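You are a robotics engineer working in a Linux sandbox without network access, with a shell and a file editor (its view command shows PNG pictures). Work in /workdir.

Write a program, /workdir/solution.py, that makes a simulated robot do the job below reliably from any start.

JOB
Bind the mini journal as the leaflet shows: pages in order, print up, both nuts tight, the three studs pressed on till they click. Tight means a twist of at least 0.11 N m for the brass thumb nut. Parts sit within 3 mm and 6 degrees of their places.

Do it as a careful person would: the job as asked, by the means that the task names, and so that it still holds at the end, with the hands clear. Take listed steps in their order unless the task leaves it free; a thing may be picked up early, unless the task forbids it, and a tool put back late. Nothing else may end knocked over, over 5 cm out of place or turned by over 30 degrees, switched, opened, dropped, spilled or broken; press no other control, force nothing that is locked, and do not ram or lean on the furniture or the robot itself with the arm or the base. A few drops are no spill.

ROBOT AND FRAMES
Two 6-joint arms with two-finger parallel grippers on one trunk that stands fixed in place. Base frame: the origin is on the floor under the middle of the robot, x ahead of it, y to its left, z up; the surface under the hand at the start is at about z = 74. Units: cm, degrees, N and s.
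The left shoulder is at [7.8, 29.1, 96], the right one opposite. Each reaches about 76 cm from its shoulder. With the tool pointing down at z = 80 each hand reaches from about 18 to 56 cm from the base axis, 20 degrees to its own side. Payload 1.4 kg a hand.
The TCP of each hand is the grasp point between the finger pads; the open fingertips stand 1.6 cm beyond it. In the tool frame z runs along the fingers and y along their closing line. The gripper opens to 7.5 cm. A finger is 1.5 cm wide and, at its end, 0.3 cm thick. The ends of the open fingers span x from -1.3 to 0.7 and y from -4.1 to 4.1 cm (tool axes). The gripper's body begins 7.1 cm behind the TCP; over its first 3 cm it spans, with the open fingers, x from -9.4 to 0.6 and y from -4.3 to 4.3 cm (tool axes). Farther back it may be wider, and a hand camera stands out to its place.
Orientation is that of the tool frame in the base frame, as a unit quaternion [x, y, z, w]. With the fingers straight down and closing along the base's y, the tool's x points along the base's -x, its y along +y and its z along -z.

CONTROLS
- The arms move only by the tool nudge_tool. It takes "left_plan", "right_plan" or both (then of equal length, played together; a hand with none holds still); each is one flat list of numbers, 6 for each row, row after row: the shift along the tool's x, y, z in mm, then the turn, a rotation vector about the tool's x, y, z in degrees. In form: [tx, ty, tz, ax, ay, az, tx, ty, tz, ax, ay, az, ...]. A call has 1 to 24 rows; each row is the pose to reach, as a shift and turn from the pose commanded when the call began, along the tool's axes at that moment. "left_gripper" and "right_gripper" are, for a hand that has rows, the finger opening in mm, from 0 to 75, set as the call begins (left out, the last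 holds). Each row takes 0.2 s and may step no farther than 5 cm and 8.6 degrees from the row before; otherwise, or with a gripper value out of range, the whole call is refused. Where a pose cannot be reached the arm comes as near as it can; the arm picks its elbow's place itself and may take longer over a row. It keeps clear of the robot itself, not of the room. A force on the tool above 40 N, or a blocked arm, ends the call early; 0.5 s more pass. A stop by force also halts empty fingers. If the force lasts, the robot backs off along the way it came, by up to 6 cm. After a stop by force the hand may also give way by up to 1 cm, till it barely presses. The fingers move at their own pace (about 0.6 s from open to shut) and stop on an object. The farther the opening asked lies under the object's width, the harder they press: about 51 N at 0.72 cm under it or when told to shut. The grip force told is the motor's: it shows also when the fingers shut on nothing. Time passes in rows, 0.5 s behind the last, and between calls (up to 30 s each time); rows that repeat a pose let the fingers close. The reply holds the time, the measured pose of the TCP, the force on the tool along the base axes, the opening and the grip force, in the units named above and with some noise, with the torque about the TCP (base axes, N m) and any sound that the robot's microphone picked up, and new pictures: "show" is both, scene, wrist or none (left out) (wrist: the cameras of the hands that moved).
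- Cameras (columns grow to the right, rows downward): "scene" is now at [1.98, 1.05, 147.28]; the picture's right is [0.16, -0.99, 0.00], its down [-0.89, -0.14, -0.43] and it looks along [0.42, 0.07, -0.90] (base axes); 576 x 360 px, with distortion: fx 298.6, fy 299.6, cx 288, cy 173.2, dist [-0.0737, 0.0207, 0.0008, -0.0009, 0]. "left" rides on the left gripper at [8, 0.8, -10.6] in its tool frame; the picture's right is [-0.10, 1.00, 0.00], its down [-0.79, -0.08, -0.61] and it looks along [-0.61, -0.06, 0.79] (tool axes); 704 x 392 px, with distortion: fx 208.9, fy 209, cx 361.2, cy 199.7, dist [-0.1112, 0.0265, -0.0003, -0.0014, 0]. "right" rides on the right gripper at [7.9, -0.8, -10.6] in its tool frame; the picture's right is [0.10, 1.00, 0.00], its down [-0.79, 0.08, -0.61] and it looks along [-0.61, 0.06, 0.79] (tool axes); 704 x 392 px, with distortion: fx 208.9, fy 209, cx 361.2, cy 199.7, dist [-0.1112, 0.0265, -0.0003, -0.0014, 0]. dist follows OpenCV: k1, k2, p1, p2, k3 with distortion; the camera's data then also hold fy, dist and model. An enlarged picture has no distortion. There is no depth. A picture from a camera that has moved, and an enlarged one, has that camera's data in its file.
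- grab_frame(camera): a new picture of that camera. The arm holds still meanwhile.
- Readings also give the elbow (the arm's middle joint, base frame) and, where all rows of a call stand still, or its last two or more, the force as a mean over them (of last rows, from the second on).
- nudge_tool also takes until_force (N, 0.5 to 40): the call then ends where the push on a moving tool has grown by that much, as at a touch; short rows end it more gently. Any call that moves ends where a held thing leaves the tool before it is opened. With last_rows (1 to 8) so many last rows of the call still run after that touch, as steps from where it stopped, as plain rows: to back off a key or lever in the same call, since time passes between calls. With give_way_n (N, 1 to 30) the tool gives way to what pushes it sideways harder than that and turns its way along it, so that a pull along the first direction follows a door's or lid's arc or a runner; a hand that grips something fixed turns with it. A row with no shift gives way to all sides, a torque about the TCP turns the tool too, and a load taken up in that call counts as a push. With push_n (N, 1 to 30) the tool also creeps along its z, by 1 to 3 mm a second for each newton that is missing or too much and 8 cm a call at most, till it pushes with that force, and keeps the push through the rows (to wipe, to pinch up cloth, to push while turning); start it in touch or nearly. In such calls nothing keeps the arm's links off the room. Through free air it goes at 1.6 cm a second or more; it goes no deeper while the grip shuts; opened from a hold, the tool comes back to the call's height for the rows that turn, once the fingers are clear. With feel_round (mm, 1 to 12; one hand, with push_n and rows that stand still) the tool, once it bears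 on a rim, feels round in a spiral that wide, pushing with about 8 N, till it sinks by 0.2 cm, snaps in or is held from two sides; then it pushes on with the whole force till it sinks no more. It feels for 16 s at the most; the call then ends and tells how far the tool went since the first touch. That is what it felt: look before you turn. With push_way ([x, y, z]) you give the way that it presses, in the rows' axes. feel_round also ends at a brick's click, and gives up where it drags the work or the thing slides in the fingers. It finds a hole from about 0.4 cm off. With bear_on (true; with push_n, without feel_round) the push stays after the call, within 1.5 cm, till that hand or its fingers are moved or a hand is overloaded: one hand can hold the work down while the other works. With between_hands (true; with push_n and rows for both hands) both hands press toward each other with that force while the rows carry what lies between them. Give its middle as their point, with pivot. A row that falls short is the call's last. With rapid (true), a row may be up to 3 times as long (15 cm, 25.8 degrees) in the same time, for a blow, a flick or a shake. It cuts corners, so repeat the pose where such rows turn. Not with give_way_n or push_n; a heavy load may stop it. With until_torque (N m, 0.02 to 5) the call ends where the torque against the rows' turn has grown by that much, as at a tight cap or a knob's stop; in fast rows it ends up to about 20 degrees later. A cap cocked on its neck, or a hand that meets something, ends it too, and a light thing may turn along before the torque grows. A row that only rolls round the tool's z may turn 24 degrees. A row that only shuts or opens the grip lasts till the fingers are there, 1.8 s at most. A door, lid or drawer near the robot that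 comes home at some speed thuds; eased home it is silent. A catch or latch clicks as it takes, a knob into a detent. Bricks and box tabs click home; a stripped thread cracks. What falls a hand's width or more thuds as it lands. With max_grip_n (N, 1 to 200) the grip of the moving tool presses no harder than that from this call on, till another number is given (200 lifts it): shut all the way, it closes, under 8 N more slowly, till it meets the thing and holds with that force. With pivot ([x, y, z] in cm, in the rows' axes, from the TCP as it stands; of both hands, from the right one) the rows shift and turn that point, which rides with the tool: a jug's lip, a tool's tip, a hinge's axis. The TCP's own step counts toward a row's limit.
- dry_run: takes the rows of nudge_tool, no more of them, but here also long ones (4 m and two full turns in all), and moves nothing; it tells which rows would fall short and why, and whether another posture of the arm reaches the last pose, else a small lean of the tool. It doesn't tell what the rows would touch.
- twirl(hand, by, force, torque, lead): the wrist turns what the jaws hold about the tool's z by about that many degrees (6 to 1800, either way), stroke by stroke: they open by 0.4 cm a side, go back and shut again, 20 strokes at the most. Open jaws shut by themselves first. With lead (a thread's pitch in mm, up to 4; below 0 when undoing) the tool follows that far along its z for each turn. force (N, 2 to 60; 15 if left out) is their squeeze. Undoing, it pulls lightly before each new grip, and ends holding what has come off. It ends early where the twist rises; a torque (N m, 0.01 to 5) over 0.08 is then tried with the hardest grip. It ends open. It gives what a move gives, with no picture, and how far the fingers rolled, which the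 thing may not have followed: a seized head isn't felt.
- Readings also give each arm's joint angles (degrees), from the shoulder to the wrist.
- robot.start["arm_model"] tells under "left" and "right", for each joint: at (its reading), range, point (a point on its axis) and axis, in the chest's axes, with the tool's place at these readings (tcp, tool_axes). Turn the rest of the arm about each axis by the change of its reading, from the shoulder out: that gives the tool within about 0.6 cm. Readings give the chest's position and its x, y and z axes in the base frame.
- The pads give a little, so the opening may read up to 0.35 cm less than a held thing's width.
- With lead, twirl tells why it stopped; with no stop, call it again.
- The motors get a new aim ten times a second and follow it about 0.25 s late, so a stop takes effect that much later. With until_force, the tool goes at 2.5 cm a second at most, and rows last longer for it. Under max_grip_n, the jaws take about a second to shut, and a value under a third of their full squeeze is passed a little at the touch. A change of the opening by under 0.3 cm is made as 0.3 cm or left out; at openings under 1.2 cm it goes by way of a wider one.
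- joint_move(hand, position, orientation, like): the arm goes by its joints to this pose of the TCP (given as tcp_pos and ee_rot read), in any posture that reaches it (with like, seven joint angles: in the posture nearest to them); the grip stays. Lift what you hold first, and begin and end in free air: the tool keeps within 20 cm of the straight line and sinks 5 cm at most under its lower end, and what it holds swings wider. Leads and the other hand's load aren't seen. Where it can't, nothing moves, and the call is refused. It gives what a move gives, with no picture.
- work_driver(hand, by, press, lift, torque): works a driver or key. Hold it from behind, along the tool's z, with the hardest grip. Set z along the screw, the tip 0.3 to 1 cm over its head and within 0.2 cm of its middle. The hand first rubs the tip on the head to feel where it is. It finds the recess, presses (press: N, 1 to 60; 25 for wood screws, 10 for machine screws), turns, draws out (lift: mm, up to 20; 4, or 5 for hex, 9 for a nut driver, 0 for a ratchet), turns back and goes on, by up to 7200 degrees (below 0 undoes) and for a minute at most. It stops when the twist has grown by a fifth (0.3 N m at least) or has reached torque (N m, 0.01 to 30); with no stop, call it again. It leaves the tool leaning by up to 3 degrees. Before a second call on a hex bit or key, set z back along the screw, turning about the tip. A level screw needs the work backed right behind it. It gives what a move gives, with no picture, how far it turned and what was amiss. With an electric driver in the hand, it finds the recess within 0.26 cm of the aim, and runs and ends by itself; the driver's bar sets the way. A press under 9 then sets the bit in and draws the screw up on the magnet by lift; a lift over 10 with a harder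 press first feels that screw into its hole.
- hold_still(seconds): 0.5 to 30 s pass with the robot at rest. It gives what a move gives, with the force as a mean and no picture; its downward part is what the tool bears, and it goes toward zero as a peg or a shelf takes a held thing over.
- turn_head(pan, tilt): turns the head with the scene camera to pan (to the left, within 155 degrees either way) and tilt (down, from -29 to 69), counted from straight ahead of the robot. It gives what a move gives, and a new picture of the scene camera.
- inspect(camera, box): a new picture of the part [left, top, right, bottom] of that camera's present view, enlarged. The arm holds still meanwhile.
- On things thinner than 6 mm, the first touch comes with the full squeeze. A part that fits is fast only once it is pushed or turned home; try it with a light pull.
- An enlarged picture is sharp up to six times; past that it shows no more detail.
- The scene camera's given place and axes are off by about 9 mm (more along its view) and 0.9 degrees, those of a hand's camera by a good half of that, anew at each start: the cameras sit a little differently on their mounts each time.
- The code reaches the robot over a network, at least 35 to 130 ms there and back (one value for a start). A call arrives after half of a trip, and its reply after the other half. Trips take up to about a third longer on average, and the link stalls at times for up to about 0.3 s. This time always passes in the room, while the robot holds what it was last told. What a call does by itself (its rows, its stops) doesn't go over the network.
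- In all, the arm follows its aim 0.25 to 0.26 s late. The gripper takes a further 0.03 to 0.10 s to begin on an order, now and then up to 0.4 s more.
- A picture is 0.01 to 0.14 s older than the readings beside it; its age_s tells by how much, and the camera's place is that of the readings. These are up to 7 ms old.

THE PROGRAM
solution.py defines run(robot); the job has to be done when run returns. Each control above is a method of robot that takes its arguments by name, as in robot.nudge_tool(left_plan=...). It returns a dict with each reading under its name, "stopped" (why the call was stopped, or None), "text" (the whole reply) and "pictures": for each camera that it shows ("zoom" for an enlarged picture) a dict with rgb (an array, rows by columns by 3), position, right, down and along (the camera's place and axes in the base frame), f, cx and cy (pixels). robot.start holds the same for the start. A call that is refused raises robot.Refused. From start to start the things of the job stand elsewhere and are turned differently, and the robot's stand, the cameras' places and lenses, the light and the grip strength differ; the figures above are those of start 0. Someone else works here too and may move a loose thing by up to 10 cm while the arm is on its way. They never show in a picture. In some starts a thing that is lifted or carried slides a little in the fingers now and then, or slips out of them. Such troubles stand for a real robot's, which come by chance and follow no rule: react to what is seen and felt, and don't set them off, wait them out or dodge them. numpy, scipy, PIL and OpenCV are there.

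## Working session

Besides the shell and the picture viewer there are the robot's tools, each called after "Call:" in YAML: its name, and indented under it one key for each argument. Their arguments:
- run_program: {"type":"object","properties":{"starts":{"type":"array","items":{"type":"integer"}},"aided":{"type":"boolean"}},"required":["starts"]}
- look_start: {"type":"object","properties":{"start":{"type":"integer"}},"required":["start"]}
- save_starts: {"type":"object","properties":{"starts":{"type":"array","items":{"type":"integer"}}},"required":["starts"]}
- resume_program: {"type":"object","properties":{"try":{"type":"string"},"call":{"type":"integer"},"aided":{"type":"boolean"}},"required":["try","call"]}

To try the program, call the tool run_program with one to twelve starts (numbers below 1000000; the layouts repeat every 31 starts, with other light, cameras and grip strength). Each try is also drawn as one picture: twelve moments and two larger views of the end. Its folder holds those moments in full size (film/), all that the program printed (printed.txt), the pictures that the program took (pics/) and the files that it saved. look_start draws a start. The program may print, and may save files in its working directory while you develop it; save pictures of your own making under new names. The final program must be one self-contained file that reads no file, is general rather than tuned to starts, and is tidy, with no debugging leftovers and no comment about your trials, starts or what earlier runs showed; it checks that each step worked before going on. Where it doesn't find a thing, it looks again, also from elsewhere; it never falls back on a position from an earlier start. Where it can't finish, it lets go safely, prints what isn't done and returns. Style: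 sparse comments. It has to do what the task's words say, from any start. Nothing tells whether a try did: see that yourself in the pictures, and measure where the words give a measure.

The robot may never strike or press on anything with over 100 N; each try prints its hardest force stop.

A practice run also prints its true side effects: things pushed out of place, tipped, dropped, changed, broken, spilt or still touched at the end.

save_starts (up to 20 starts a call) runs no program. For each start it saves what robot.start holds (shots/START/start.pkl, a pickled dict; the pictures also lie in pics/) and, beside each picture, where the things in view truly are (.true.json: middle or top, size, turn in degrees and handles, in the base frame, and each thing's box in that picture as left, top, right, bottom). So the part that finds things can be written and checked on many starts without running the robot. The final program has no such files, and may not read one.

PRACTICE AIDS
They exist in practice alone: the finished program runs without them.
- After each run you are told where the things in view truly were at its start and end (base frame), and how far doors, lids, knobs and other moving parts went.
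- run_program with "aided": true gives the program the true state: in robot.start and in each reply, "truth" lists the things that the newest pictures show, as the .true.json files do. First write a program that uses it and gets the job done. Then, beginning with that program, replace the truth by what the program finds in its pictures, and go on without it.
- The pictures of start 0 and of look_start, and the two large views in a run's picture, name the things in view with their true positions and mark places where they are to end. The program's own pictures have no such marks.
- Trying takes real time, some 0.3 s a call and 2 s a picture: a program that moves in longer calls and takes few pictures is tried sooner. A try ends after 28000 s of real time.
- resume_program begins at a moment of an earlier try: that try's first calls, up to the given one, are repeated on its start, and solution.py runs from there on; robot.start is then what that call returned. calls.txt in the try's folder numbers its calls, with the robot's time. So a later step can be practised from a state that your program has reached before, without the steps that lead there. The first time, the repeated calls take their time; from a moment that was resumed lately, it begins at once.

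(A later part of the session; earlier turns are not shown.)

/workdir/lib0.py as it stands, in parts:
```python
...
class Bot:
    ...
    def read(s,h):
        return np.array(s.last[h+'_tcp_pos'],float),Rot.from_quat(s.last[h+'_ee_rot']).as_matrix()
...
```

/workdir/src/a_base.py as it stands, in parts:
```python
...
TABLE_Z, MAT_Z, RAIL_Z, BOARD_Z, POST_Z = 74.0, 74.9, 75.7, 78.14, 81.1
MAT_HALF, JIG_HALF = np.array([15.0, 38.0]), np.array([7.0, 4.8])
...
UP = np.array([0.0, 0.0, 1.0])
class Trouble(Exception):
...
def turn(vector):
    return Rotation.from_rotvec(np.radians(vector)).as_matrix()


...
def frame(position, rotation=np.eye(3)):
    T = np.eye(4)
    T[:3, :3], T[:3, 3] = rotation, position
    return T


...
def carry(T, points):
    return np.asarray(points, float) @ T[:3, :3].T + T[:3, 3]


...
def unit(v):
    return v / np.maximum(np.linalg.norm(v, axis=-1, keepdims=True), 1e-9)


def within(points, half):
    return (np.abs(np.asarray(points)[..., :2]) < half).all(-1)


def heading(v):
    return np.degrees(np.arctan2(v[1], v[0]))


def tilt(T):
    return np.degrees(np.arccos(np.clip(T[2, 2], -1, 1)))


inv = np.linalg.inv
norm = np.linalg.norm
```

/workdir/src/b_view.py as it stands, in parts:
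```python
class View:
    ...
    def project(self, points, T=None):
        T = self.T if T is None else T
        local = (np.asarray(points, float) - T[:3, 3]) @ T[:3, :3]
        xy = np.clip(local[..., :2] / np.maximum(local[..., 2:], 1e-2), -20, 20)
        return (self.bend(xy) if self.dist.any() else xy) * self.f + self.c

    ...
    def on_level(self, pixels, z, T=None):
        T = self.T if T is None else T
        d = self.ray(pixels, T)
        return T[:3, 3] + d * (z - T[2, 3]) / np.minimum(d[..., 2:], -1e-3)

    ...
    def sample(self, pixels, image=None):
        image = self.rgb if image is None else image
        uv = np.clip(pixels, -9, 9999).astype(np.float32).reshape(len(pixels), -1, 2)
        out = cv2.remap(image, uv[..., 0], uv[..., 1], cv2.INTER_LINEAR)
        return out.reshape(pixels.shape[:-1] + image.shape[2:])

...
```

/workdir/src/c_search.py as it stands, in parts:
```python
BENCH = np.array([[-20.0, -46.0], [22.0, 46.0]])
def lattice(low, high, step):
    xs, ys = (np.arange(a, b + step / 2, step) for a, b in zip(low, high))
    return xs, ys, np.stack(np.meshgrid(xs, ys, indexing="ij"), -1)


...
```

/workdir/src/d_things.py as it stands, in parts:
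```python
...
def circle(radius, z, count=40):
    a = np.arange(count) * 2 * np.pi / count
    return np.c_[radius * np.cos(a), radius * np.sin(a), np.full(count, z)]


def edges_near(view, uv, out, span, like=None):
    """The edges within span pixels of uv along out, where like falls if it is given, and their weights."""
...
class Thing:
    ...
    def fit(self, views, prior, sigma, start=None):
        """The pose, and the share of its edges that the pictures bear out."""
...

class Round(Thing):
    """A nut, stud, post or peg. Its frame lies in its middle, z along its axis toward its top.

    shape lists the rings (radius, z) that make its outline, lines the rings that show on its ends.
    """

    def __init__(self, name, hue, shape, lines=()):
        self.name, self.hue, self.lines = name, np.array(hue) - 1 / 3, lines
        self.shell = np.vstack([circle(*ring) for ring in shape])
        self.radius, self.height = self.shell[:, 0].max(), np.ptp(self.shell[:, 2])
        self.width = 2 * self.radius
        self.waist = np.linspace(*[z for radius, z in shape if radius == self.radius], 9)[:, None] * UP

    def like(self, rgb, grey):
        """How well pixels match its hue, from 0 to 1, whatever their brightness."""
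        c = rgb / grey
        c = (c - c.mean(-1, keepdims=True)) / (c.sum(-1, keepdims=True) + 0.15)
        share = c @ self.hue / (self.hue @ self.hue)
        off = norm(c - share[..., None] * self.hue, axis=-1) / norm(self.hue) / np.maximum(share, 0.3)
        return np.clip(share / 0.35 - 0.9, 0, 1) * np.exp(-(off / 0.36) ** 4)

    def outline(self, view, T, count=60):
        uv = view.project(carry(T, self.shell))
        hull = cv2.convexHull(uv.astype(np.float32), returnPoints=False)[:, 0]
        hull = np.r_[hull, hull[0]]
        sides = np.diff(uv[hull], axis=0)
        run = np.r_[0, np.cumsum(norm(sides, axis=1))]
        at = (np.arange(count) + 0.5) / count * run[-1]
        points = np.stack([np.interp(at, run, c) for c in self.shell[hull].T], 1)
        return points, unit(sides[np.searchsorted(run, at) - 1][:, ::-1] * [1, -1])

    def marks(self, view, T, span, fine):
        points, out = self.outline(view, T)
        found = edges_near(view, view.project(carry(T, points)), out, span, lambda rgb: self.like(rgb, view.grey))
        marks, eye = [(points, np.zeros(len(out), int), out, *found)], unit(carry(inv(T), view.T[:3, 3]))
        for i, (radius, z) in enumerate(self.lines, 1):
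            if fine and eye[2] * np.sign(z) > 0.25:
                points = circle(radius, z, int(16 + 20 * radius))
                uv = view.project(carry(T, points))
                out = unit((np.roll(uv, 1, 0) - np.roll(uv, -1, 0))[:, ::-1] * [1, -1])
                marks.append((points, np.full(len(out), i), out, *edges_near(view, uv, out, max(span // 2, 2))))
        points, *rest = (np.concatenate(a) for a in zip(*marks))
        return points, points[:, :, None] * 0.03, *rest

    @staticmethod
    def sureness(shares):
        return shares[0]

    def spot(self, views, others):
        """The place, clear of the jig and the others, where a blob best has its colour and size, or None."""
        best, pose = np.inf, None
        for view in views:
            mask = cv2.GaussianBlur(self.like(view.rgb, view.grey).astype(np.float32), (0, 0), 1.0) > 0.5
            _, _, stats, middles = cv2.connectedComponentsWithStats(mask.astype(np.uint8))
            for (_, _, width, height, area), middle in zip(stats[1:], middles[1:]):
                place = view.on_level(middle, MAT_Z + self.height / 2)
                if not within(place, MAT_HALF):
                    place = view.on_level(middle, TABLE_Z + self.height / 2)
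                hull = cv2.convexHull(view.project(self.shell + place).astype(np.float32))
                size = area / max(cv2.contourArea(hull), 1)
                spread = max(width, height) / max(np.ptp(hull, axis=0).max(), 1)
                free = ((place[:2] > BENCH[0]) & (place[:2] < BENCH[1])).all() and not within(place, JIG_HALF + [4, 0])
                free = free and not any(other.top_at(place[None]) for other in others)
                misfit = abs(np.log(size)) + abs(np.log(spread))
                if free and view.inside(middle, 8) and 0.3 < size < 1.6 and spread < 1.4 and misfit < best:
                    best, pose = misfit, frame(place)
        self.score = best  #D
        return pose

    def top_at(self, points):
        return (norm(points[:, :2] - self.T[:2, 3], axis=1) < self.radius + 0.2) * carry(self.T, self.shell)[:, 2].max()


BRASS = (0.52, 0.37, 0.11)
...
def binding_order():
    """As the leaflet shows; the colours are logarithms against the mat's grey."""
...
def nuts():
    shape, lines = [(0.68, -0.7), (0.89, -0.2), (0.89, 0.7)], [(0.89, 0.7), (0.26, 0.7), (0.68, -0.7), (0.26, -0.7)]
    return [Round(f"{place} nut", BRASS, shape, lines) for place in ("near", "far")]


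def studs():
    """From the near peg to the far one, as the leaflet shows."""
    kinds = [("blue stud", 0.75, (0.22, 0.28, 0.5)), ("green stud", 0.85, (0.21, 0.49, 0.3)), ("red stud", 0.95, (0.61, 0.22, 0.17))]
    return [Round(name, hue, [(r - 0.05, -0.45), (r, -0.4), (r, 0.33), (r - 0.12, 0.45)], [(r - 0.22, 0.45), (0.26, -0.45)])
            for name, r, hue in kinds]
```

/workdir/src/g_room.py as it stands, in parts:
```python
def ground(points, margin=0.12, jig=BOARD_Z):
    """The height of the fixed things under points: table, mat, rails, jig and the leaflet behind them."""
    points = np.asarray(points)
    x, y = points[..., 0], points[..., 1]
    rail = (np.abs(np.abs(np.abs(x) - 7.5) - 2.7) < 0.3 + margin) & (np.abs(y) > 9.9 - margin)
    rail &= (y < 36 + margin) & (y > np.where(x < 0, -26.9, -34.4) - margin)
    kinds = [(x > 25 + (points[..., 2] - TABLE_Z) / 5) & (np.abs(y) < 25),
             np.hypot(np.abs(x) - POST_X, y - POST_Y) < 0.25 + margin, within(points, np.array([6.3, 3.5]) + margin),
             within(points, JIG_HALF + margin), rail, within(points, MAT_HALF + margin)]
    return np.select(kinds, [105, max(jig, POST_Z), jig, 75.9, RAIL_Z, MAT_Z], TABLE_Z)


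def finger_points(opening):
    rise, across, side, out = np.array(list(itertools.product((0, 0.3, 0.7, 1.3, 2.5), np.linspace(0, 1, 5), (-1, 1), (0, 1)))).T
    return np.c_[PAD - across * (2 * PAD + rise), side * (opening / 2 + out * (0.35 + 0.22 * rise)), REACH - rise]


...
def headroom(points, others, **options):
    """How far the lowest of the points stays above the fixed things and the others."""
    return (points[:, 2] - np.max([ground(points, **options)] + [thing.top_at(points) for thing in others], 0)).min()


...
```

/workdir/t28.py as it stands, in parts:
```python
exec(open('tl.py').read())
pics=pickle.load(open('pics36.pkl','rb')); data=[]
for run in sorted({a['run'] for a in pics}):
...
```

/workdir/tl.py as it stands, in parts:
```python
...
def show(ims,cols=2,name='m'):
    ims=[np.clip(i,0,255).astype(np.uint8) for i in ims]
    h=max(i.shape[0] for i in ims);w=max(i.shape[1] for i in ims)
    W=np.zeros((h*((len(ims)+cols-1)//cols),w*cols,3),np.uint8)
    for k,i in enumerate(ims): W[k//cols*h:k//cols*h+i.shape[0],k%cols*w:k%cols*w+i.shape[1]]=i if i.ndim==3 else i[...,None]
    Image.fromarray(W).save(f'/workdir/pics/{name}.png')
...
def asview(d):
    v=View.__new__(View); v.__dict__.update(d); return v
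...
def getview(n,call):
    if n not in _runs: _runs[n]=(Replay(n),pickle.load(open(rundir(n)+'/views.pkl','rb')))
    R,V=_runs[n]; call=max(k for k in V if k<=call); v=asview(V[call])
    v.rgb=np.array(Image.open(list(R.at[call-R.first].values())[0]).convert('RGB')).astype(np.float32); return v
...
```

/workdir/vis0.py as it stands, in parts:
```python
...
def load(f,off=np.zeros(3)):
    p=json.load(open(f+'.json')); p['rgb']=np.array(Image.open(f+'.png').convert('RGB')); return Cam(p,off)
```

View /workdir/pics/m.png

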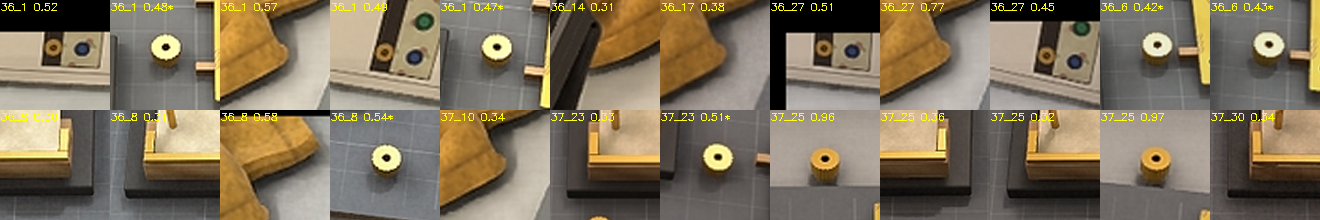

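```bash
cd /workdir && python3 - <<'EOF'
s=open('src/d_things.py').read()
i=s.index('class Round(Thing):'); j=s.index('BRASS = ')
new='''class Round(Thing):
    """A nut, stud, post or peg. Its frame lies in its middle, z along its axis toward its top.

    shape lists the rings (radius, z) that make its outline, lines the rings that show on its ends,
    bores the ends (z) that show a dark hole.
    """

    def __init__(self, name, hue, shape, lines=(), bores=()):
        self.name, self.hue, self.bores = name, np.array(hue) - 1 / 3, bores
        self.lines = [*lines, *[(0.26, z) for z in bores]]
        self.shell = np.vstack([circle(*ring) for ring in shape])
        self.radius, self.height = self.shell[:, 0].max(), np.ptp(self.shell[:, 2])
        self.width = 2 * self.radius
        self.waist = np.linspace(*[z for radius, z in shape if radius == self.radius], 9)[:, None] * UP
        self.refuted = []

    def like(self, rgb, grey, faintest=0.3):
        """How well pixels match its hue, from 0 to 1, whatever their brightness."""
        c = rgb / grey
        c = (c - c.mean(-1, keepdims=True)) / (c.sum(-1, keepdims=True) + 0.15)
        share = c @ self.hue / (self.hue @ self.hue)
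        off = norm(c - share[..., None] * self.hue, axis=-1) / norm(self.hue) / np.maximum(share, 0.3)
        return np.clip((share - faintest) / 0.33, 0, 1) * np.exp(-(off / 0.4) ** 4)

    def blob(self, rgb, grey, radius):
        """Its hue, with the glare and the holes that lie within it; radius is its own in pixels."""
        like = self.like(rgb, grey, 0.17).astype(np.float32)
        disc = cv2.getStructuringElement(cv2.MORPH_ELLIPSE, (2 * int(0.5 * radius) + 1,) * 2)
        glare = np.clip(((rgb / grey).mean(-1) - 1.6) / 0.2, 0, 1) * cv2.dilate(like, disc, iterations=3)
        return cv2.morphologyEx(np.maximum(like, glare), cv2.MORPH_CLOSE, disc)

    def outline(self, view, T, count=60):
        shown = in_sight(view, carry(T, self.shell))
        shell = self.shell[shown] if shown.sum() > 12 else self.shell
        uv = view.project(carry(T, shell))
        hull = cv2.convexHull(uv.astype(np.float32), returnPoints=False)[:, 0]
        hull = np.r_[hull, hull[0]]
        sides = np.diff(uv[hull], axis=0)
        run = np.r_[0, np.cumsum(norm(sides, axis=1))]
        at = (np.arange(count) + 0.5) / count * run[-1]
        points = np.stack([np.interp(at, run, c) for c in shell[hull].T], 1)
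        return points, unit(sides[np.searchsorted(run, at) - 1][:, ::-1] * [1, -1])

    def marks(self, view, T, span, fine):
        points, out = self.outline(view, T)
        found = edges_near(view, view.project(carry(T, points)), out, span, lambda rgb: self.like(rgb, view.grey))
        marks, eye = [(points, np.zeros(len(out), int), out, *found)], unit(carry(inv(T), view.T[:3, 3]))
        for i, (radius, z) in enumerate(self.lines, 1):
            if fine and eye[2] * np.sign(z) > 0.25:
                points = circle(radius, z, int(16 + 20 * radius))
                uv = view.project(carry(T, points))
                out = unit((np.roll(uv, 1, 0) - np.roll(uv, -1, 0))[:, ::-1] * [1, -1])
                found, weight = edges_near(view, uv, out, max(span // 2, 2))
                marks.append((points, np.full(len(out), i), out, found, weight * in_sight(view, carry(T, points))))
        points, *rest = (np.concatenate(a) for a in zip(*marks))
        return points, points[:, :, None] * 0.03, *rest

    @staticmethod
    def sureness(shares):
        return shares[0]

    def matcher(self, view, place):
        """A function that shifts a pose near place, level and within reach, to where its outline best holds the blob.

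        It also gives how well that is, in areas of its end.
        """
        scale = 14 * norm(place - view.T[:3, 3]) / view.f[0] / self.radius
        corner = view.project(place) - 60 / scale
        M = np.c_[scale * np.eye(2), -scale * corner]
        crop = cv2.warpAffine(cv2.GaussianBlur(view.rgb, (0, 0), 0.4 / scale), M, (120, 120))
        votes = 2 * self.blob(crop, view.grey, 14) - 1

        def match(T, reach):
            mask = np.zeros((120, 120), np.uint8)
            uv = (view.project(carry(T, self.outline(view, T)[0])) - corner) * scale
            cv2.fillConvexPoly(mask, np.round(16 * uv).astype(np.int32), 1, shift=4)
            n = int(14 * reach / self.radius)
            score = cv2.matchTemplate(np.pad(votes, n, constant_values=-1), mask.astype(np.float32), cv2.TM_CCORR)
            shift = np.array(np.unravel_index(score.argmax(), score.shape))[::-1] - n
            return frame(view.on_level(view.project(T[:3, 3]) + shift / scale, T[2, 3]), T[:3, :3]), score.max() / 616

        return match

    def search(self, view, T, spread):
        return [self.matcher(view, T[:3, 3])(T, 3 * spread[0])[0]]

    def bore_shows(self, view, T):
        """Above 0 where the holes that face the camera are seen dark, below 0 where they are missing."""
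        eye, shows = unit(carry(inv(T), view.T[:3, 3])), 0
        for z in self.bores:
            hole, face = carry(T, circle(0.12, z)), carry(T, circle(0.45, z))
            dark, light = (np.median(view.sample(view.project(ring)).max(-1)) for ring in (hole, face))
            facing = np.clip(eye[2] * np.sign(z) / 0.2 - 0.7, 0, 1) * in_sight(view, hole).mean()
            shows += facing * np.clip(0.7 - dark / (light + 5), -0.3, 0.3)
        return shows

    def size_up(self, views, place, others):
        """Finds how it lies near place: upright, upside down, leaning or on its side, and on what."""
        matchers = [self.matcher(view, place) for view in views]
        place = matchers[-1](frame(place), 2.2)[0][:3, 3]
        pixel, guesses = views[-1].project(place), []
        lies = [(0, 0), (180, 0), *itertools.product((45, 90, 135), range(0, 360, 30))]
        for level in {TABLE_Z, MAT_Z, *surface(place + circle(1.0, 0, 6), others)}:
            for tipped, way in lies:
                R = turn([0, 0, way]) @ turn([0, tipped, 0])
                T = frame(views[-1].on_level(pixel, level - (self.shell @ R[2]).min()), R)
                T, score = matchers[-1](T, 0.6)
                under = surface(T[:3, 3] + circle(0.35 if tipped % 90 == 0 else 0.8, 0, 6), others)
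                if (np.abs(under - level) < 0.05).any():
                    guesses.append((score + self.bore_shows(views[-1], T) + 9 * (tipped % 180 == 0), tipped, T))
        guesses.sort(key=lambda guess: -guess[0])
        fits = []
        for _, tipped, T in guesses[:12]:
            give = 0.1 if tipped % 180 == 0 else 12
            T, sureness = self.fit(views, T, [0.4, 0.4, 0.02 + give / 80, give, give, give])
            score = np.mean([match(T, 0)[1] + self.bore_shows(view, T) for match, view in zip(matchers, views)])
            fits.append((score + sureness - 0.1 * (tipped > 0) - 0.05 * (tipped % 90 > 0), sureness, T))
        self.fits = sorted(fits, key=lambda fit: -fit[0])  #D
        score, sureness, T = max(fits, key=lambda fit: fit[0], default=(0, 0, None))
        if score < 0.8 or sureness < 0.45:
            raise Trouble(f"the {self.name} isn't where it was expected")
        return T

    def spot(self, views, others):
        """The place where a disc of its hue stands out best, or None. Places behind known things count less."""
        xs, ys, spots = lattice(*BENCH, 0.15)
        away = norm(lattice([-2.4, -2.4], [2.4, 2.4], 0.15)[2], axis=-1)
        disc, ring = away < self.radius, np.abs(away - self.radius - 0.9) < 0.4
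        best, pose = 0.3, None
        for view in views:
            plan = view.plan(MAT_Z + 0.6, xs, ys)
            blob = self.blob(plan, view.grey, self.radius / 0.15)
            rays = np.dstack([spots, np.full(blob.shape, MAT_Z + 0.6)])[blob > 0] - view.T[:3, 3]
            for z in (75.0, 75.6, 77, 78, 80):
                at = view.T[:3, 3] + rays * (z - view.T[2, 3]) / rays[:, 2:]
                known = surface(at, others) >= z if z == 75.0 else known | (surface(at, others) >= z)
            blob[blob > 0] *= np.where(known, 0.45, 1)
            score = cv2.filter2D(blob, -1, disc / disc.sum()) - 2 * cv2.filter2D(blob + ~plan.any(-1), -1, ring / ring.sum())
            score *= within(spots - BENCH.mean(0), np.ptp(BENCH, axis=0) / 2 - 2)
            for place in self.refuted + [other.T[:3, 3] for other in others if isinstance(other, Round)]:
                score *= 1 - 0.7 * (norm(spots - place[:2], axis=-1) < 1.5)
            i, j = np.unravel_index(score.argmax(), score.shape)
            if score[i, j] > best:
                pixel = view.project([xs[i], ys[j], MAT_Z + 0.6])
                places = [view.on_level(pixel, level + self.height / 2) for level in (MAT_Z, TABLE_Z)]
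                best, pose = score[i, j], frame(places[0] if within(places[0], MAT_HALF) else places[1])
        self.score = best  #D
        return pose

    def top_at(self, points):
        return (norm(points[:, :2] - self.T[:2, 3], axis=1) < self.radius + 0.2) * carry(self.T, self.shell)[:, 2].max()


'''
s=s[:i]+new+s[j:]
s=s.replace('''    shape, lines = [(0.68, -0.7), (0.89, -0.2), (0.89, 0.7)], [(0.89, 0.7), (0.26, 0.7), (0.68, -0.7), (0.26, -0.7)]
    return [Round(f"{place} nut", BRASS, shape, lines) for place in ("near", "far")]''','''    shape = [(0.68, -0.7), (0.89, -0.2), (0.89, 0.7)]
    return [Round(f"{place} nut", BRASS, shape, shape[::2], [-0.7, 0.7]) for place in ("near", "far")]''')
s=s.replace("[(r - 0.22, 0.45), (0.26, -0.45)])","[(r - 0.22, 0.45)], [-0.45])")
open('src/d_things.py','w').write(s)
s=open('src/g_room.py').read()
s=s.replace("(x > 25 + (points[..., 2] - TABLE_Z) / 5) & (np.abs(y) < 25)","(x > 19.5 + (points[..., 2] - TABLE_Z) / 2) & (np.abs(y + 4) < 29)")
s=s.replace('''def finger_points''','''def surface(points, others, **options):
    """The height of the fixed things and the others under points."""
    return np.max([ground(points, **options)] + [thing.top_at(points) for thing in others], 0)


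def in_sight(view, points):
    """Which points aren't hidden behind the mat's edge."""
    eye = view.T[:3, 3]
    return (points[:, 2] > MAT_Z - 0.1) | ~within(eye + (points - eye) * (MAT_Z - eye[2]) / (points[:, 2:] - eye[2]), MAT_HALF)


def finger_points''')
s=s.replace('''    return (points[:, 2] - np.max([ground(points, **options)] + [thing.top_at(points) for thing in others], 0)).min()''','''    return (points[:, 2] - surface(points, others, **options)).min()''')
open('src/g_room.py','w').write(s)
EOF
cat > t31.py <<'EOF'
exec(open('tl.py').read())
pics=pickle.load(open('pics36.pkl','rb')); ims=[]; rng=np.random.default_rng(0)
bad={('36_27',39),('36_27',54),('36_8',65),('36_8',70),('37_0',62),('37_0',65)}
n=0; sc=[]; t0=time.time()
for a in pics:
    if (a['run'],a['call']) in bad or (a['run']=='37_10' and 'red' in a['name']): continue
    if len(sys.argv)>1 and a['tilt']<20 and rng.random()>float(sys.argv[1]): continue
    part=nuts()[0] if 'nut' in a['name'] else [s for s in studs() if s.name.split()[0] in a['name']][0]
    v=getview(a['run'],a['call']); p=np.array(a['p'])+np.r_[rng.normal(0,.4,2),0]; n+=1
    try: T=part.size_up([v],p,[])
    except Trouble: T=None
    fits=part.fits
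    if not fits: print('none',a); continue
    s,su,F=fits[0]; e=tilt(F); off=F[:3,3]-a['p']
    rival=[f[0] for f in fits if f[2][:3,2]@F[:3,2]<.8]
    ok=T is not None and abs(e-a['tilt'])<20 and norm(off)<.45
    sc.append((s,su,s-max(rival+[0]),ok))
    if not ok or a['tilt']>20:
        print(len(ims),'ok ' if ok else 'BAD',a['run'],a['call'],part.name,'true',a['tilt'],'lean',a['lean'],'got %.0f %.0f'%(e,heading(F[:3,2])),off,'%.2f %.2f margin %.2f'%sc[-1][:3])
        im=crop(v,frame(a['p']),1.9,150,[(v.project(carry(F,part.marks(v,F,3,True)[0]))[::2],(0,255,255))]); im=np.ascontiguousarray(im); cv2.putText(im,str(len(ims))+('' if ok else ' BAD'),(0,12),0,.45,(255,255,0)); ims.append(im)
sc=np.array(sc); print(n,sc[:,3].sum(),np.percentile(sc[sc[:,3]>0,:3],[0,5,50],axis=0),(time.time()-t0)/n)
show(ims,9)
EOF
python3 t31.py
```

```text
0 ok  36_1 78 green stud true 83 lean 25 got 88 -2 [-0.   -0.01  0.05] 1.45 0.70 margin 0.07
1 ok  36_1 81 green stud true 83 lean 30 got 73 1 [0.25 0.02 0.01] 1.61 0.80 margin 0.19
2 ok  36_1 86 green stud true 83 lean 40 got 92 176 [-0.03 -0.03  0.03] 1.37 0.87 margin 0.03
3 BAD 36_14 54 blue stud true 0 lean 40 got 42 -150 [-1.18 -0.39  1.31] 1.60 0.17 margin 0.02
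4 BAD 36_14 58 green stud true 0 lean 25 got 54 -156 [0.06 0.83 0.44] 1.43 0.10 margin 0.01
5 BAD 36_14 61 green stud true 0 lean 30 got 53 -151 [-1.02  0.12  1.33] 1.55 0.20 margin 0.04
6 BAD 36_14 66 green stud true 0 lean 40 got 137 178 [-1.59  1.27  1.35] 1.19 0.20 margin 0.07
7 BAD 36_14 77 near nut true 0 lean 40 got 133 64 [-1.88  1.5   1.35] 2.21 0.02 margin 0.30
8 BAD 36_17 50 blue stud true 49 lean 20 got 0 -73 [ 0.29  0.09 -0.35] 1.14 0.38 margin 0.03
9 BAD 36_17 53 blue stud true 49 lean 20 got 58 -116 [-0.37  0.2   0.86] 1.42 0.32 margin 0.03
10 BAD 36_17 58 blue stud true 49 lean 40 got 73 -140 [-1.95 -0.69  0.67] 1.83 0.23 margin 0.10
11 BAD 36_17 63 near nut true 90 lean 25 got 145 161 [-0.26  1.    1.24] 1.51 0.10 margin 0.11
12 BAD 36_17 66 near nut true 90 lean 30 got 50 5 [-0.83 -0.04  0.88] 1.68 0.42 margin 0.22
13 BAD 36_17 71 near nut true 90 lean 40 got 40 110 [-0.99  1.07  1.02] 1.67 0.08 margin 0.03
14 ok  36_27 59 near nut true 90 lean 15 got 91 10 [0.03 0.06 0.11] 2.12 0.92 margin 0.51
15 ok  36_27 62 near nut true 90 lean 15 got 92 9 [0.02 0.06 0.11] 1.92 0.87 margin 0.31
16 BAD 36_27 67 near nut true 90 lean 40 got 46 91 [-4.09 -2.65  1.01] 1.36 0.17 margin 0.04
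17 BAD 36_6 52 blue stud true 0 lean 40 got 97 153 [ 1.36 -0.42  0.34] 1.10 0.07 margin 0.04
18 BAD 36_8 54 near nut true 0 lean 50 got 52 -87 [-4.31 -1.59  1.25] 2.68 0.02 margin 0.20
19 BAD 36_8 57 near nut true 0 lean 50 got 122 71 [-5.99 -2.76  1.41] 3.78 0.18 margin 0.05
20 ok  36_8 84 green stud true 180 lean 5 got 180 -38 [0.   0.03 0.05] 1.93 0.72 margin 0.19
21 ok  36_8 87 green stud true 180 lean 5 got 180 -2 [0.01 0.01 0.05] 1.91 0.73 margin 0.20
22 ok  36_8 92 green stud true 180 lean 40 got 180 -104 [ 0.   -0.02  0.05] 1.79 0.72 margin 0.24
23 ok  37_0 59 red stud true 82 lean 5 got 81 -179 [0.04 0.04 0.03] 1.72 0.90 margin 0.07
24 ok  37_0 69 near nut true 90 lean 5 got 91 -1 [0.05 0.01 0.09] 2.20 0.88 margin 0.56
25 ok  37_0 72 near nut true 90 lean 5 got 91 -0 [ 0.04 -0.01  0.1 ] 1.97 0.82 margin 0.47
26 BAD 37_0 87 near nut true 90 lean 40 got 132 -177 [-0.21  0.27  0.28] 1.50 0.62 margin 0.14
27 ok  37_10 41 near nut true 180 lean 25 got 180 74 [ 0.06 -0.01  0.  ] 2.49 0.80 margin 0.39
28 ok  37_10 44 near nut true 180 lean 30 got 180 11 [-0.01 -0.19  0.  ] 2.27 0.77 margin 0.27
29 ok  37_10 59 near nut true 180 lean 40 got 180 35 [ 0.03 -0.02  0.  ] 2.39 0.85 margin 0.24
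30 ok  37_23 30 blue stud true 84 lean 5 got 87 -180 [0.06 0.03 0.06] 1.81 0.87 margin 0.31
31 ok  37_23 33 blue stud true 84 lean 5 got 83 179 [0.12 0.02 0.02] 1.66 0.82 margin 0.18
32 ok  37_23 36 blue stud true 84 lean 40 got 85 -179 [0.04 0.01 0.06] 2.30 0.95 margin 0.18
33 BAD 37_25 42 red stud true 0 lean 5 got 51 -172 [-0.24 -0.05  0.51] 1.49 0.53 margin 0.05
34 ok  37_25 48 near nut true 90 lean 5 got 91 -175 [-0.02 -0.01  0.1 ] 2.23 0.87 margin 0.61
35 ok  37_25 51 near nut true 90 lean 5 got 91 -175 [-0.01  0.06  0.1 ] 2.12 0.88 margin 0.60
36 ok  37_25 54 near nut true 90 lean 40 got 90 -175 [-0.07 -0.06  0.1 ] 2.06 0.80 margin 0.38
37 ok  37_30 29 blue stud true 180 lean 5 got 180 -15 [-0.01 -0.04  0.05] 1.93 0.68 margin 0.21
38 ok  37_30 32 blue stud true 180 lean 5 got 180 -56 [-0.    0.    0.05] 1.98 0.73 margin 0.19
39 ok  37_30 35 blue stud true 180 lean 40 got 180 -26 [ 0.03 -0.05  0.05] 1.93 0.72 margin 0.35
40 BAD 37_30 57 near nut true 0 lean 40 got 134 -33 [-3.2  -1.7   1.41] 2.37 0.07 margin 0.00
148 130.0 [[1.33 0.48 0.03]
 [1.49 0.59 0.08]
 [2.03 0.8  0.28]] 0.2624140832875226
```

View /workdir/pics/m.png

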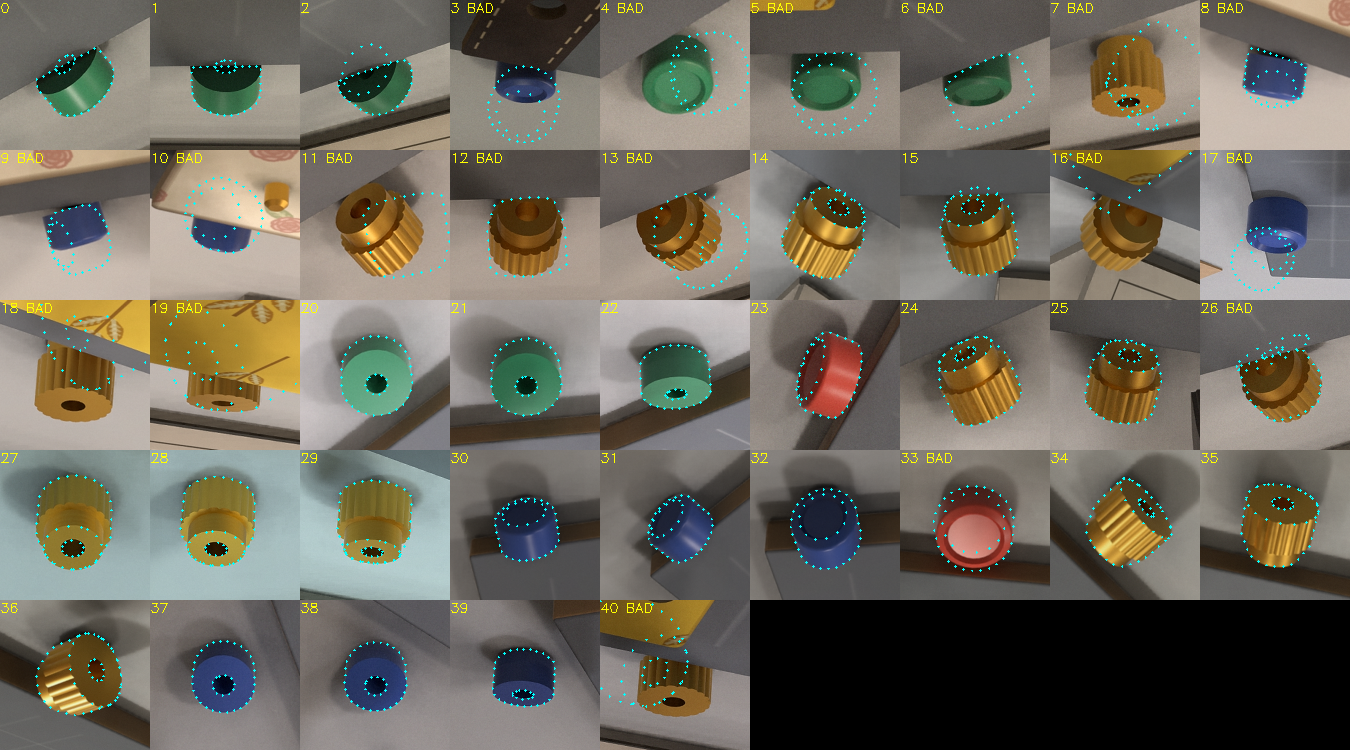

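```bash
cd /workdir && cat > t32.py <<'EOF'
exec(open('tl.py').read())
pics=pickle.load(open('pics36.pkl','rb')); ims=[]
for run,call in (('36_14',58),('36_14',77),('36_17',63),('36_6',52),('37_25',42),('37_0',87)):
    a=[a for a in pics if (a['run'],a['call'])==(run,call)][0]
    part=nuts()[0] if 'nut' in a['name'] else [s for s in studs() if s.name.split()[0] in a['name']][0]
    v=getview(run,call); p=np.array(a['p']); print(run,call,p,v.grey,getview(run,call-1).support)
    try: part.size_up([v],p,[])
    except Trouble: pass
    for s,su,F in part.fits[:5]: print('   %.2f %.2f tilt %.0f'%(s,su,tilt(F)),F[:3,3]-p)
    c=crop(v,frame(p),3.8,120); ims+=[cv2.resize(x,None,fx=2,fy=2) for x in (c,255*part.blob(c,v.grey,14))]
show(ims,6)
EOF
python3 t32.py
```

```text
36_14 58 [ 16.3 -11.2  74.4] [89.32 83.37 78.53] 8
   1.40 0.03 tilt 86 [0.19 1.06 0.4 ]
   1.38 0.05 tilt 50 [0.07 0.76 0.4 ]
   1.33 0.02 tilt 0 [0.9  0.95 0.05]
   1.31 0.05 tilt 49 [0.73 0.36 0.5 ]
   1.28 0.08 tilt 46 [0.69 0.64 0.54]
36_14 77 [17.3 -4.1 74.7] [85.17 80.05 75.11] 12
   1.85 0.22 tilt 117 [-1.86  1.33  1.33]
   1.84 0.13 tilt 144 [-2.25  1.56  1.26]
   1.79 0.15 tilt 36 [-1.94  1.39  1.06]
   1.69 0.02 tilt 130 [-1.67  1.4   1.26]
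   1.69 0.10 tilt 147 [-1.62  1.27  1.3 ]
36_17 63 [16.2 -7.5 74.8] [87.33 80.65 75.57] 13
   1.47 0.12 tilt 138 [-0.35  1.01  1.23]
   1.39 0.40 tilt 144 [0.08 0.16 0.28]
   1.33 0.20 tilt 132 [0.28 0.11 0.37]
   1.25 0.02 tilt 0 [ 1.06  0.83 -0.1 ]
   1.24 0.07 tilt 41 [0.35 0.52 0.15]
36_6 52 [ 10.3 -37.4  75.3] [ 96.24  97.27 103.23] 7
   1.09 0.08 tilt 90 [ 1.2  -0.39  0.37]
   1.08 0.07 tilt 43 [ 1.09 -0.37  0.45]
   1.06 0.03 tilt 93 [ 1.34 -0.43  0.34]
   1.05 0.03 tilt 93 [ 1.36 -0.37  0.35]
   1.04 0.05 tilt 42 [ 1.28 -0.5   0.41]
37_25 42 [-16.2 -16.3  74.4] [101.39 100.97  98.98] 46
   1.74 0.63 tilt 0 [ 0.08 -0.02  0.05]
   1.48 0.53 tilt 40 [-0.26 -0.05  0.56]
   1.44 0.48 tilt 41 [-0.26 -0.05  0.57]
   1.42 0.43 tilt 67 [-0.27 -0.06  0.52]
   1.40 0.45 tilt 44 [-0.24 -0.11  0.53]
37_0 87 [16.   5.4 74.8] [100.85  97.    95.21] 20
   1.48 0.57 tilt 127 [-0.28  0.29  0.31]
   1.44 0.53 tilt 132 [-0.19  0.16  0.35]
   1.43 0.53 tilt 132 [-0.26  0.18  0.37]
   1.36 0.45 tilt 54 [-0.12  0.1   0.14]
   1.35 0.45 tilt 67 [-0.3   0.17  0.13]
```

View /workdir/pics/m.png

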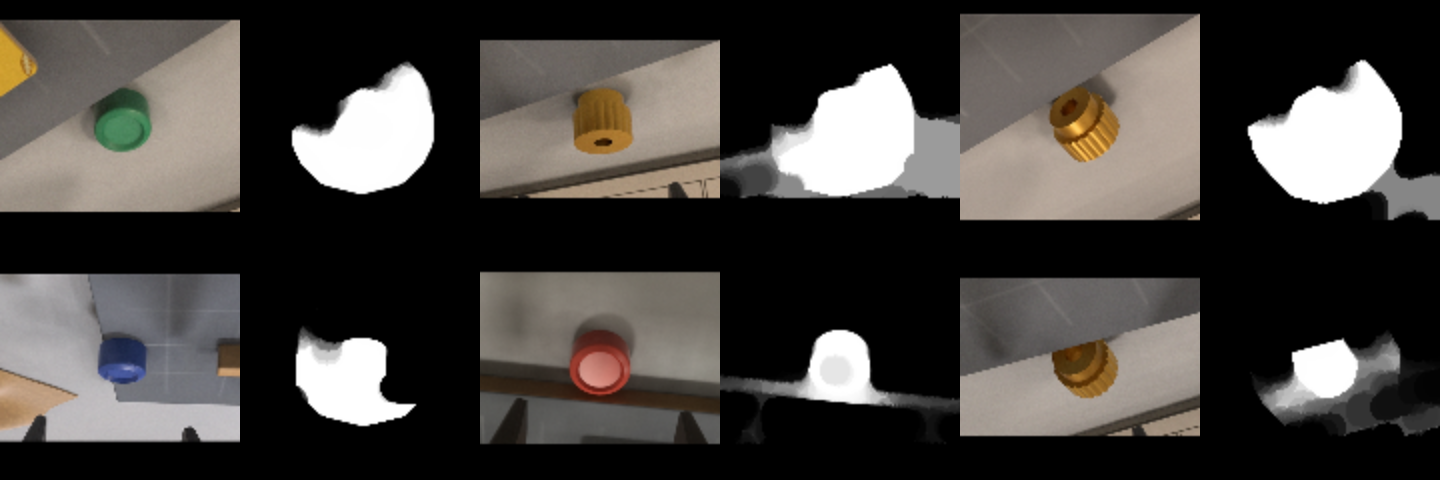

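```bash
cd /workdir && python3 - <<'EOF'
s=open('src/d_things.py').read()
i=s.index('    def blob('); j=s.index('    def outline(')
s=s[:i]+'''    def blob(self, rgb, grey, radius, faintest=0.28):
        """Its hue against the background's, with the glare and the holes within; radius is its own in pixels."""
        small, large = (cv2.getStructuringElement(cv2.MORPH_ELLIPSE, (2 * int(k * radius) + 1,) * 2) for k in (0.5, 1.7))
        like, light = self.like(rgb, grey, faintest).astype(np.float32), rgb.mean(-1) + 1
        behind = cv2.morphologyEx(like, cv2.MORPH_OPEN, large)
        like = (like - behind) / np.maximum(1 - behind, 0.4)
        glare = light / np.maximum(cv2.morphologyEx(light, cv2.MORPH_OPEN, large), 1.3 * grey.mean())
        glare = np.clip(6 * (glare - 1.25), 0, 1).astype(np.float32) * cv2.dilate(like, small, iterations=3)
        return cv2.morphologyEx(np.maximum(like, glare * (rgb.max(-1) > 225)), cv2.MORPH_CLOSE, small)

'''+s[j:]
s=s.replace("self.blob(plan, view.grey, self.radius / 0.15)","self.blob(plan, view.grey, self.radius / 0.15, 0.18)")
open('src/d_things.py','w').write(s)
EOF
sed -i "s/^bad={/bad={('36_14',54),('36_17',58),('36_8',54),('36_8',57),('37_30',57),('36_27',67),/; s/if not ok or a\['tilt'\]>20:/if not ok or sc[-1][2]<.08 or su<.55:/" t31.py && python3 t31.py
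cat > t33.py <<'EOF'
exec(open('tl.py').read())
data=pickle.load(open('heads.pkl','rb')); t0=time.time()
for run,vs,Ts,truth in data:
    sheets=binding_order()
    for s,T in zip(sheets,Ts): s.T=T
    views=[asview(d) for d in vs]; things=sheets+nuts()+studs(); out=[]
    for v in views: v.rgb=v.rgb.astype(np.float32)
    for t in things[11:]+nuts()[:1]:
        t.T=t.spot(views,[o for o in things if o is not t and o.T is not None]); key='nut' if 'nut' in t.name else t.name.split()[0]
        d=min([norm(t.T[:2,3]-p[:2]) for n,p in truth if key in n] or [99]) if t.T is not None else -1
        out.append(f"{d:.1f}/{t.score:.2f}")
    print(run,*out,sep='  ')
print((time.time()-t0)/len(data))
EOF
python3 t33.py
```

```text
0 ok  36_1 78 green stud true 83 lean 25 got 95 179 [-0.03 -0.02  0.05] 1.30 0.78 margin 0.01
1 BAD 36_1 86 green stud true 83 lean 40 got 111 -29 [ 0.27 -0.13  0.04] 1.25 0.60 margin 0.16
2 BAD 36_14 61 green stud true 0 lean 30 got 92 3 [-0.75 -0.05  0.47] 1.26 0.55 margin 0.14
3 BAD 36_14 66 green stud true 0 lean 40 got 0 34 [-0.27  0.1   0.05] 0.90 0.43 margin 0.08
4 BAD 36_17 66 near nut true 90 lean 30 got 157 26 [ 0.01 -0.03  0.32] 1.57 0.52 margin 0.01
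5 BAD 36_17 71 near nut true 90 lean 40 got 0 -105 [ 0.04  0.03 -0.1 ] 1.47 0.37 margin 0.08
6 BAD 36_27 31 blue stud true 0 lean 5 got 43 8 [0.06 0.08 0.38] 1.58 0.63 margin 0.01
7 ok  36_27 34 blue stud true 0 lean 5 got 0 -116 [0.02 0.07 0.05] 1.62 0.57 margin 0.01
8 ok  36_6 63 red stud true 0 lean 40 got 0 140 [-0.17  0.    0.05] 1.11 0.45 margin 0.04
9 ok  36_8 46 blue stud true 0 lean 5 got 0 99 [0.01 0.06 0.05] 1.85 0.77 margin 0.07
10 ok  37_0 35 blue stud true 0 lean 5 got 0 150 [ 0.05 -0.01  0.05] 1.26 0.57 margin 0.08
11 ok  37_0 59 red stud true 82 lean 5 got 81 -179 [0.04 0.04 0.03] 1.67 0.90 margin 0.06
12 ok  37_0 87 near nut true 90 lean 40 got 91 -16 [-0.3   0.28  0.17] 1.25 0.52 margin 0.02
13 ok  37_23 30 blue stud true 84 lean 5 got 87 -179 [0.06 0.02 0.06] 1.77 0.93 margin 0.05
14 BAD 37_25 45 red stud true 0 lean 40 got 136 -137 [-0.7  -0.74  0.43] 1.38 0.60 margin 0.01
142 135.0 [[1.11 0.45 0.01]
 [1.29 0.59 0.08]
 [1.93 0.8  0.26]] 0.26889303032781037
36_1  0.2/0.99  0.1/0.91  0.1/0.99  0.5/0.81  0.1/0.99  32.7/0.34
36_1  0.2/1.00  0.1/0.94  0.1/0.98  0.6/0.79  0.1/0.99  32.6/0.31
36_14  0.2/1.00  0.2/1.00  0.1/0.97  0.2/0.96  0.3/0.97  9.4/0.38
36_14  0.3/1.00  0.1/1.00  0.1/0.98  0.2/0.96  0.3/0.97  33.9/0.48
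36_17  0.3/1.00  0.4/0.98  0.2/0.88  0.1/0.98  0.0/1.00  0.5/0.41
36_17  0.3/1.00  0.4/0.98  0.2/0.89  0.1/0.97  0.0/1.00  0.5/0.41
36_27  0.4/0.99  0.2/0.99  0.1/0.99  0.1/0.97  0.1/0.98  4.5/0.38
36_27  0.2/0.99  0.4/0.99  0.1/0.99  0.1/0.97  0.1/0.97  4.5/0.37
36_6  0.1/1.00  0.1/0.93  0.0/0.99  0.0/0.76  0.1/0.98  35.5/0.34
36_6  0.1/1.00  0.1/0.93  0.0/0.99  0.0/0.72  0.1/0.97  35.5/0.34
36_8  0.3/1.00  0.2/0.92  0.0/1.00  0.1/0.98  0.1/0.95  0.6/0.36
36_8  0.2/0.99  0.3/0.99  0.2/1.00  0.1/0.97  0.1/0.94  0.6/0.37
37_0  0.4/1.00  0.2/0.99  0.0/0.96  0.0/0.99  0.2/0.91  17.8/0.36
37_0  0.4/1.00  0.1/0.98  0.0/0.97  0.0/0.98  0.2/0.91  17.8/0.37
37_10  0.1/0.99  0.2/0.95  0.0/0.99  0.1/0.94  0.5/0.97  0.9/0.38
37_10  0.2/0.99  0.2/0.97  0.0/0.99  0.1/0.93  0.5/0.96  6.8/0.38
37_23  0.1/1.00  0.1/1.00  0.4/0.95  0.0/0.77  0.0/1.00  18.5/0.38
37_23  0.1/1.00  0.3/1.00  0.4/0.93  0.0/0.81  0.0/1.00  18.5/0.35
37_25  33.5/0.99  0.4/0.85  0.1/1.00  0.1/0.75  0.4/0.93  29.0/0.37
37_25  33.5/0.98  0.3/0.84  0.1/1.00  0.1/0.73  0.4/0.93  32.8/0.36
37_30  0.2/1.00  0.2/1.00  0.2/1.00  0.1/0.95  0.1/1.00  4.0/0.36
37_30  0.2/1.00  0.2/1.00  0.2/1.00  0.1/0.94  0.1/1.00  4.1/0.36
2.133604483170943
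```

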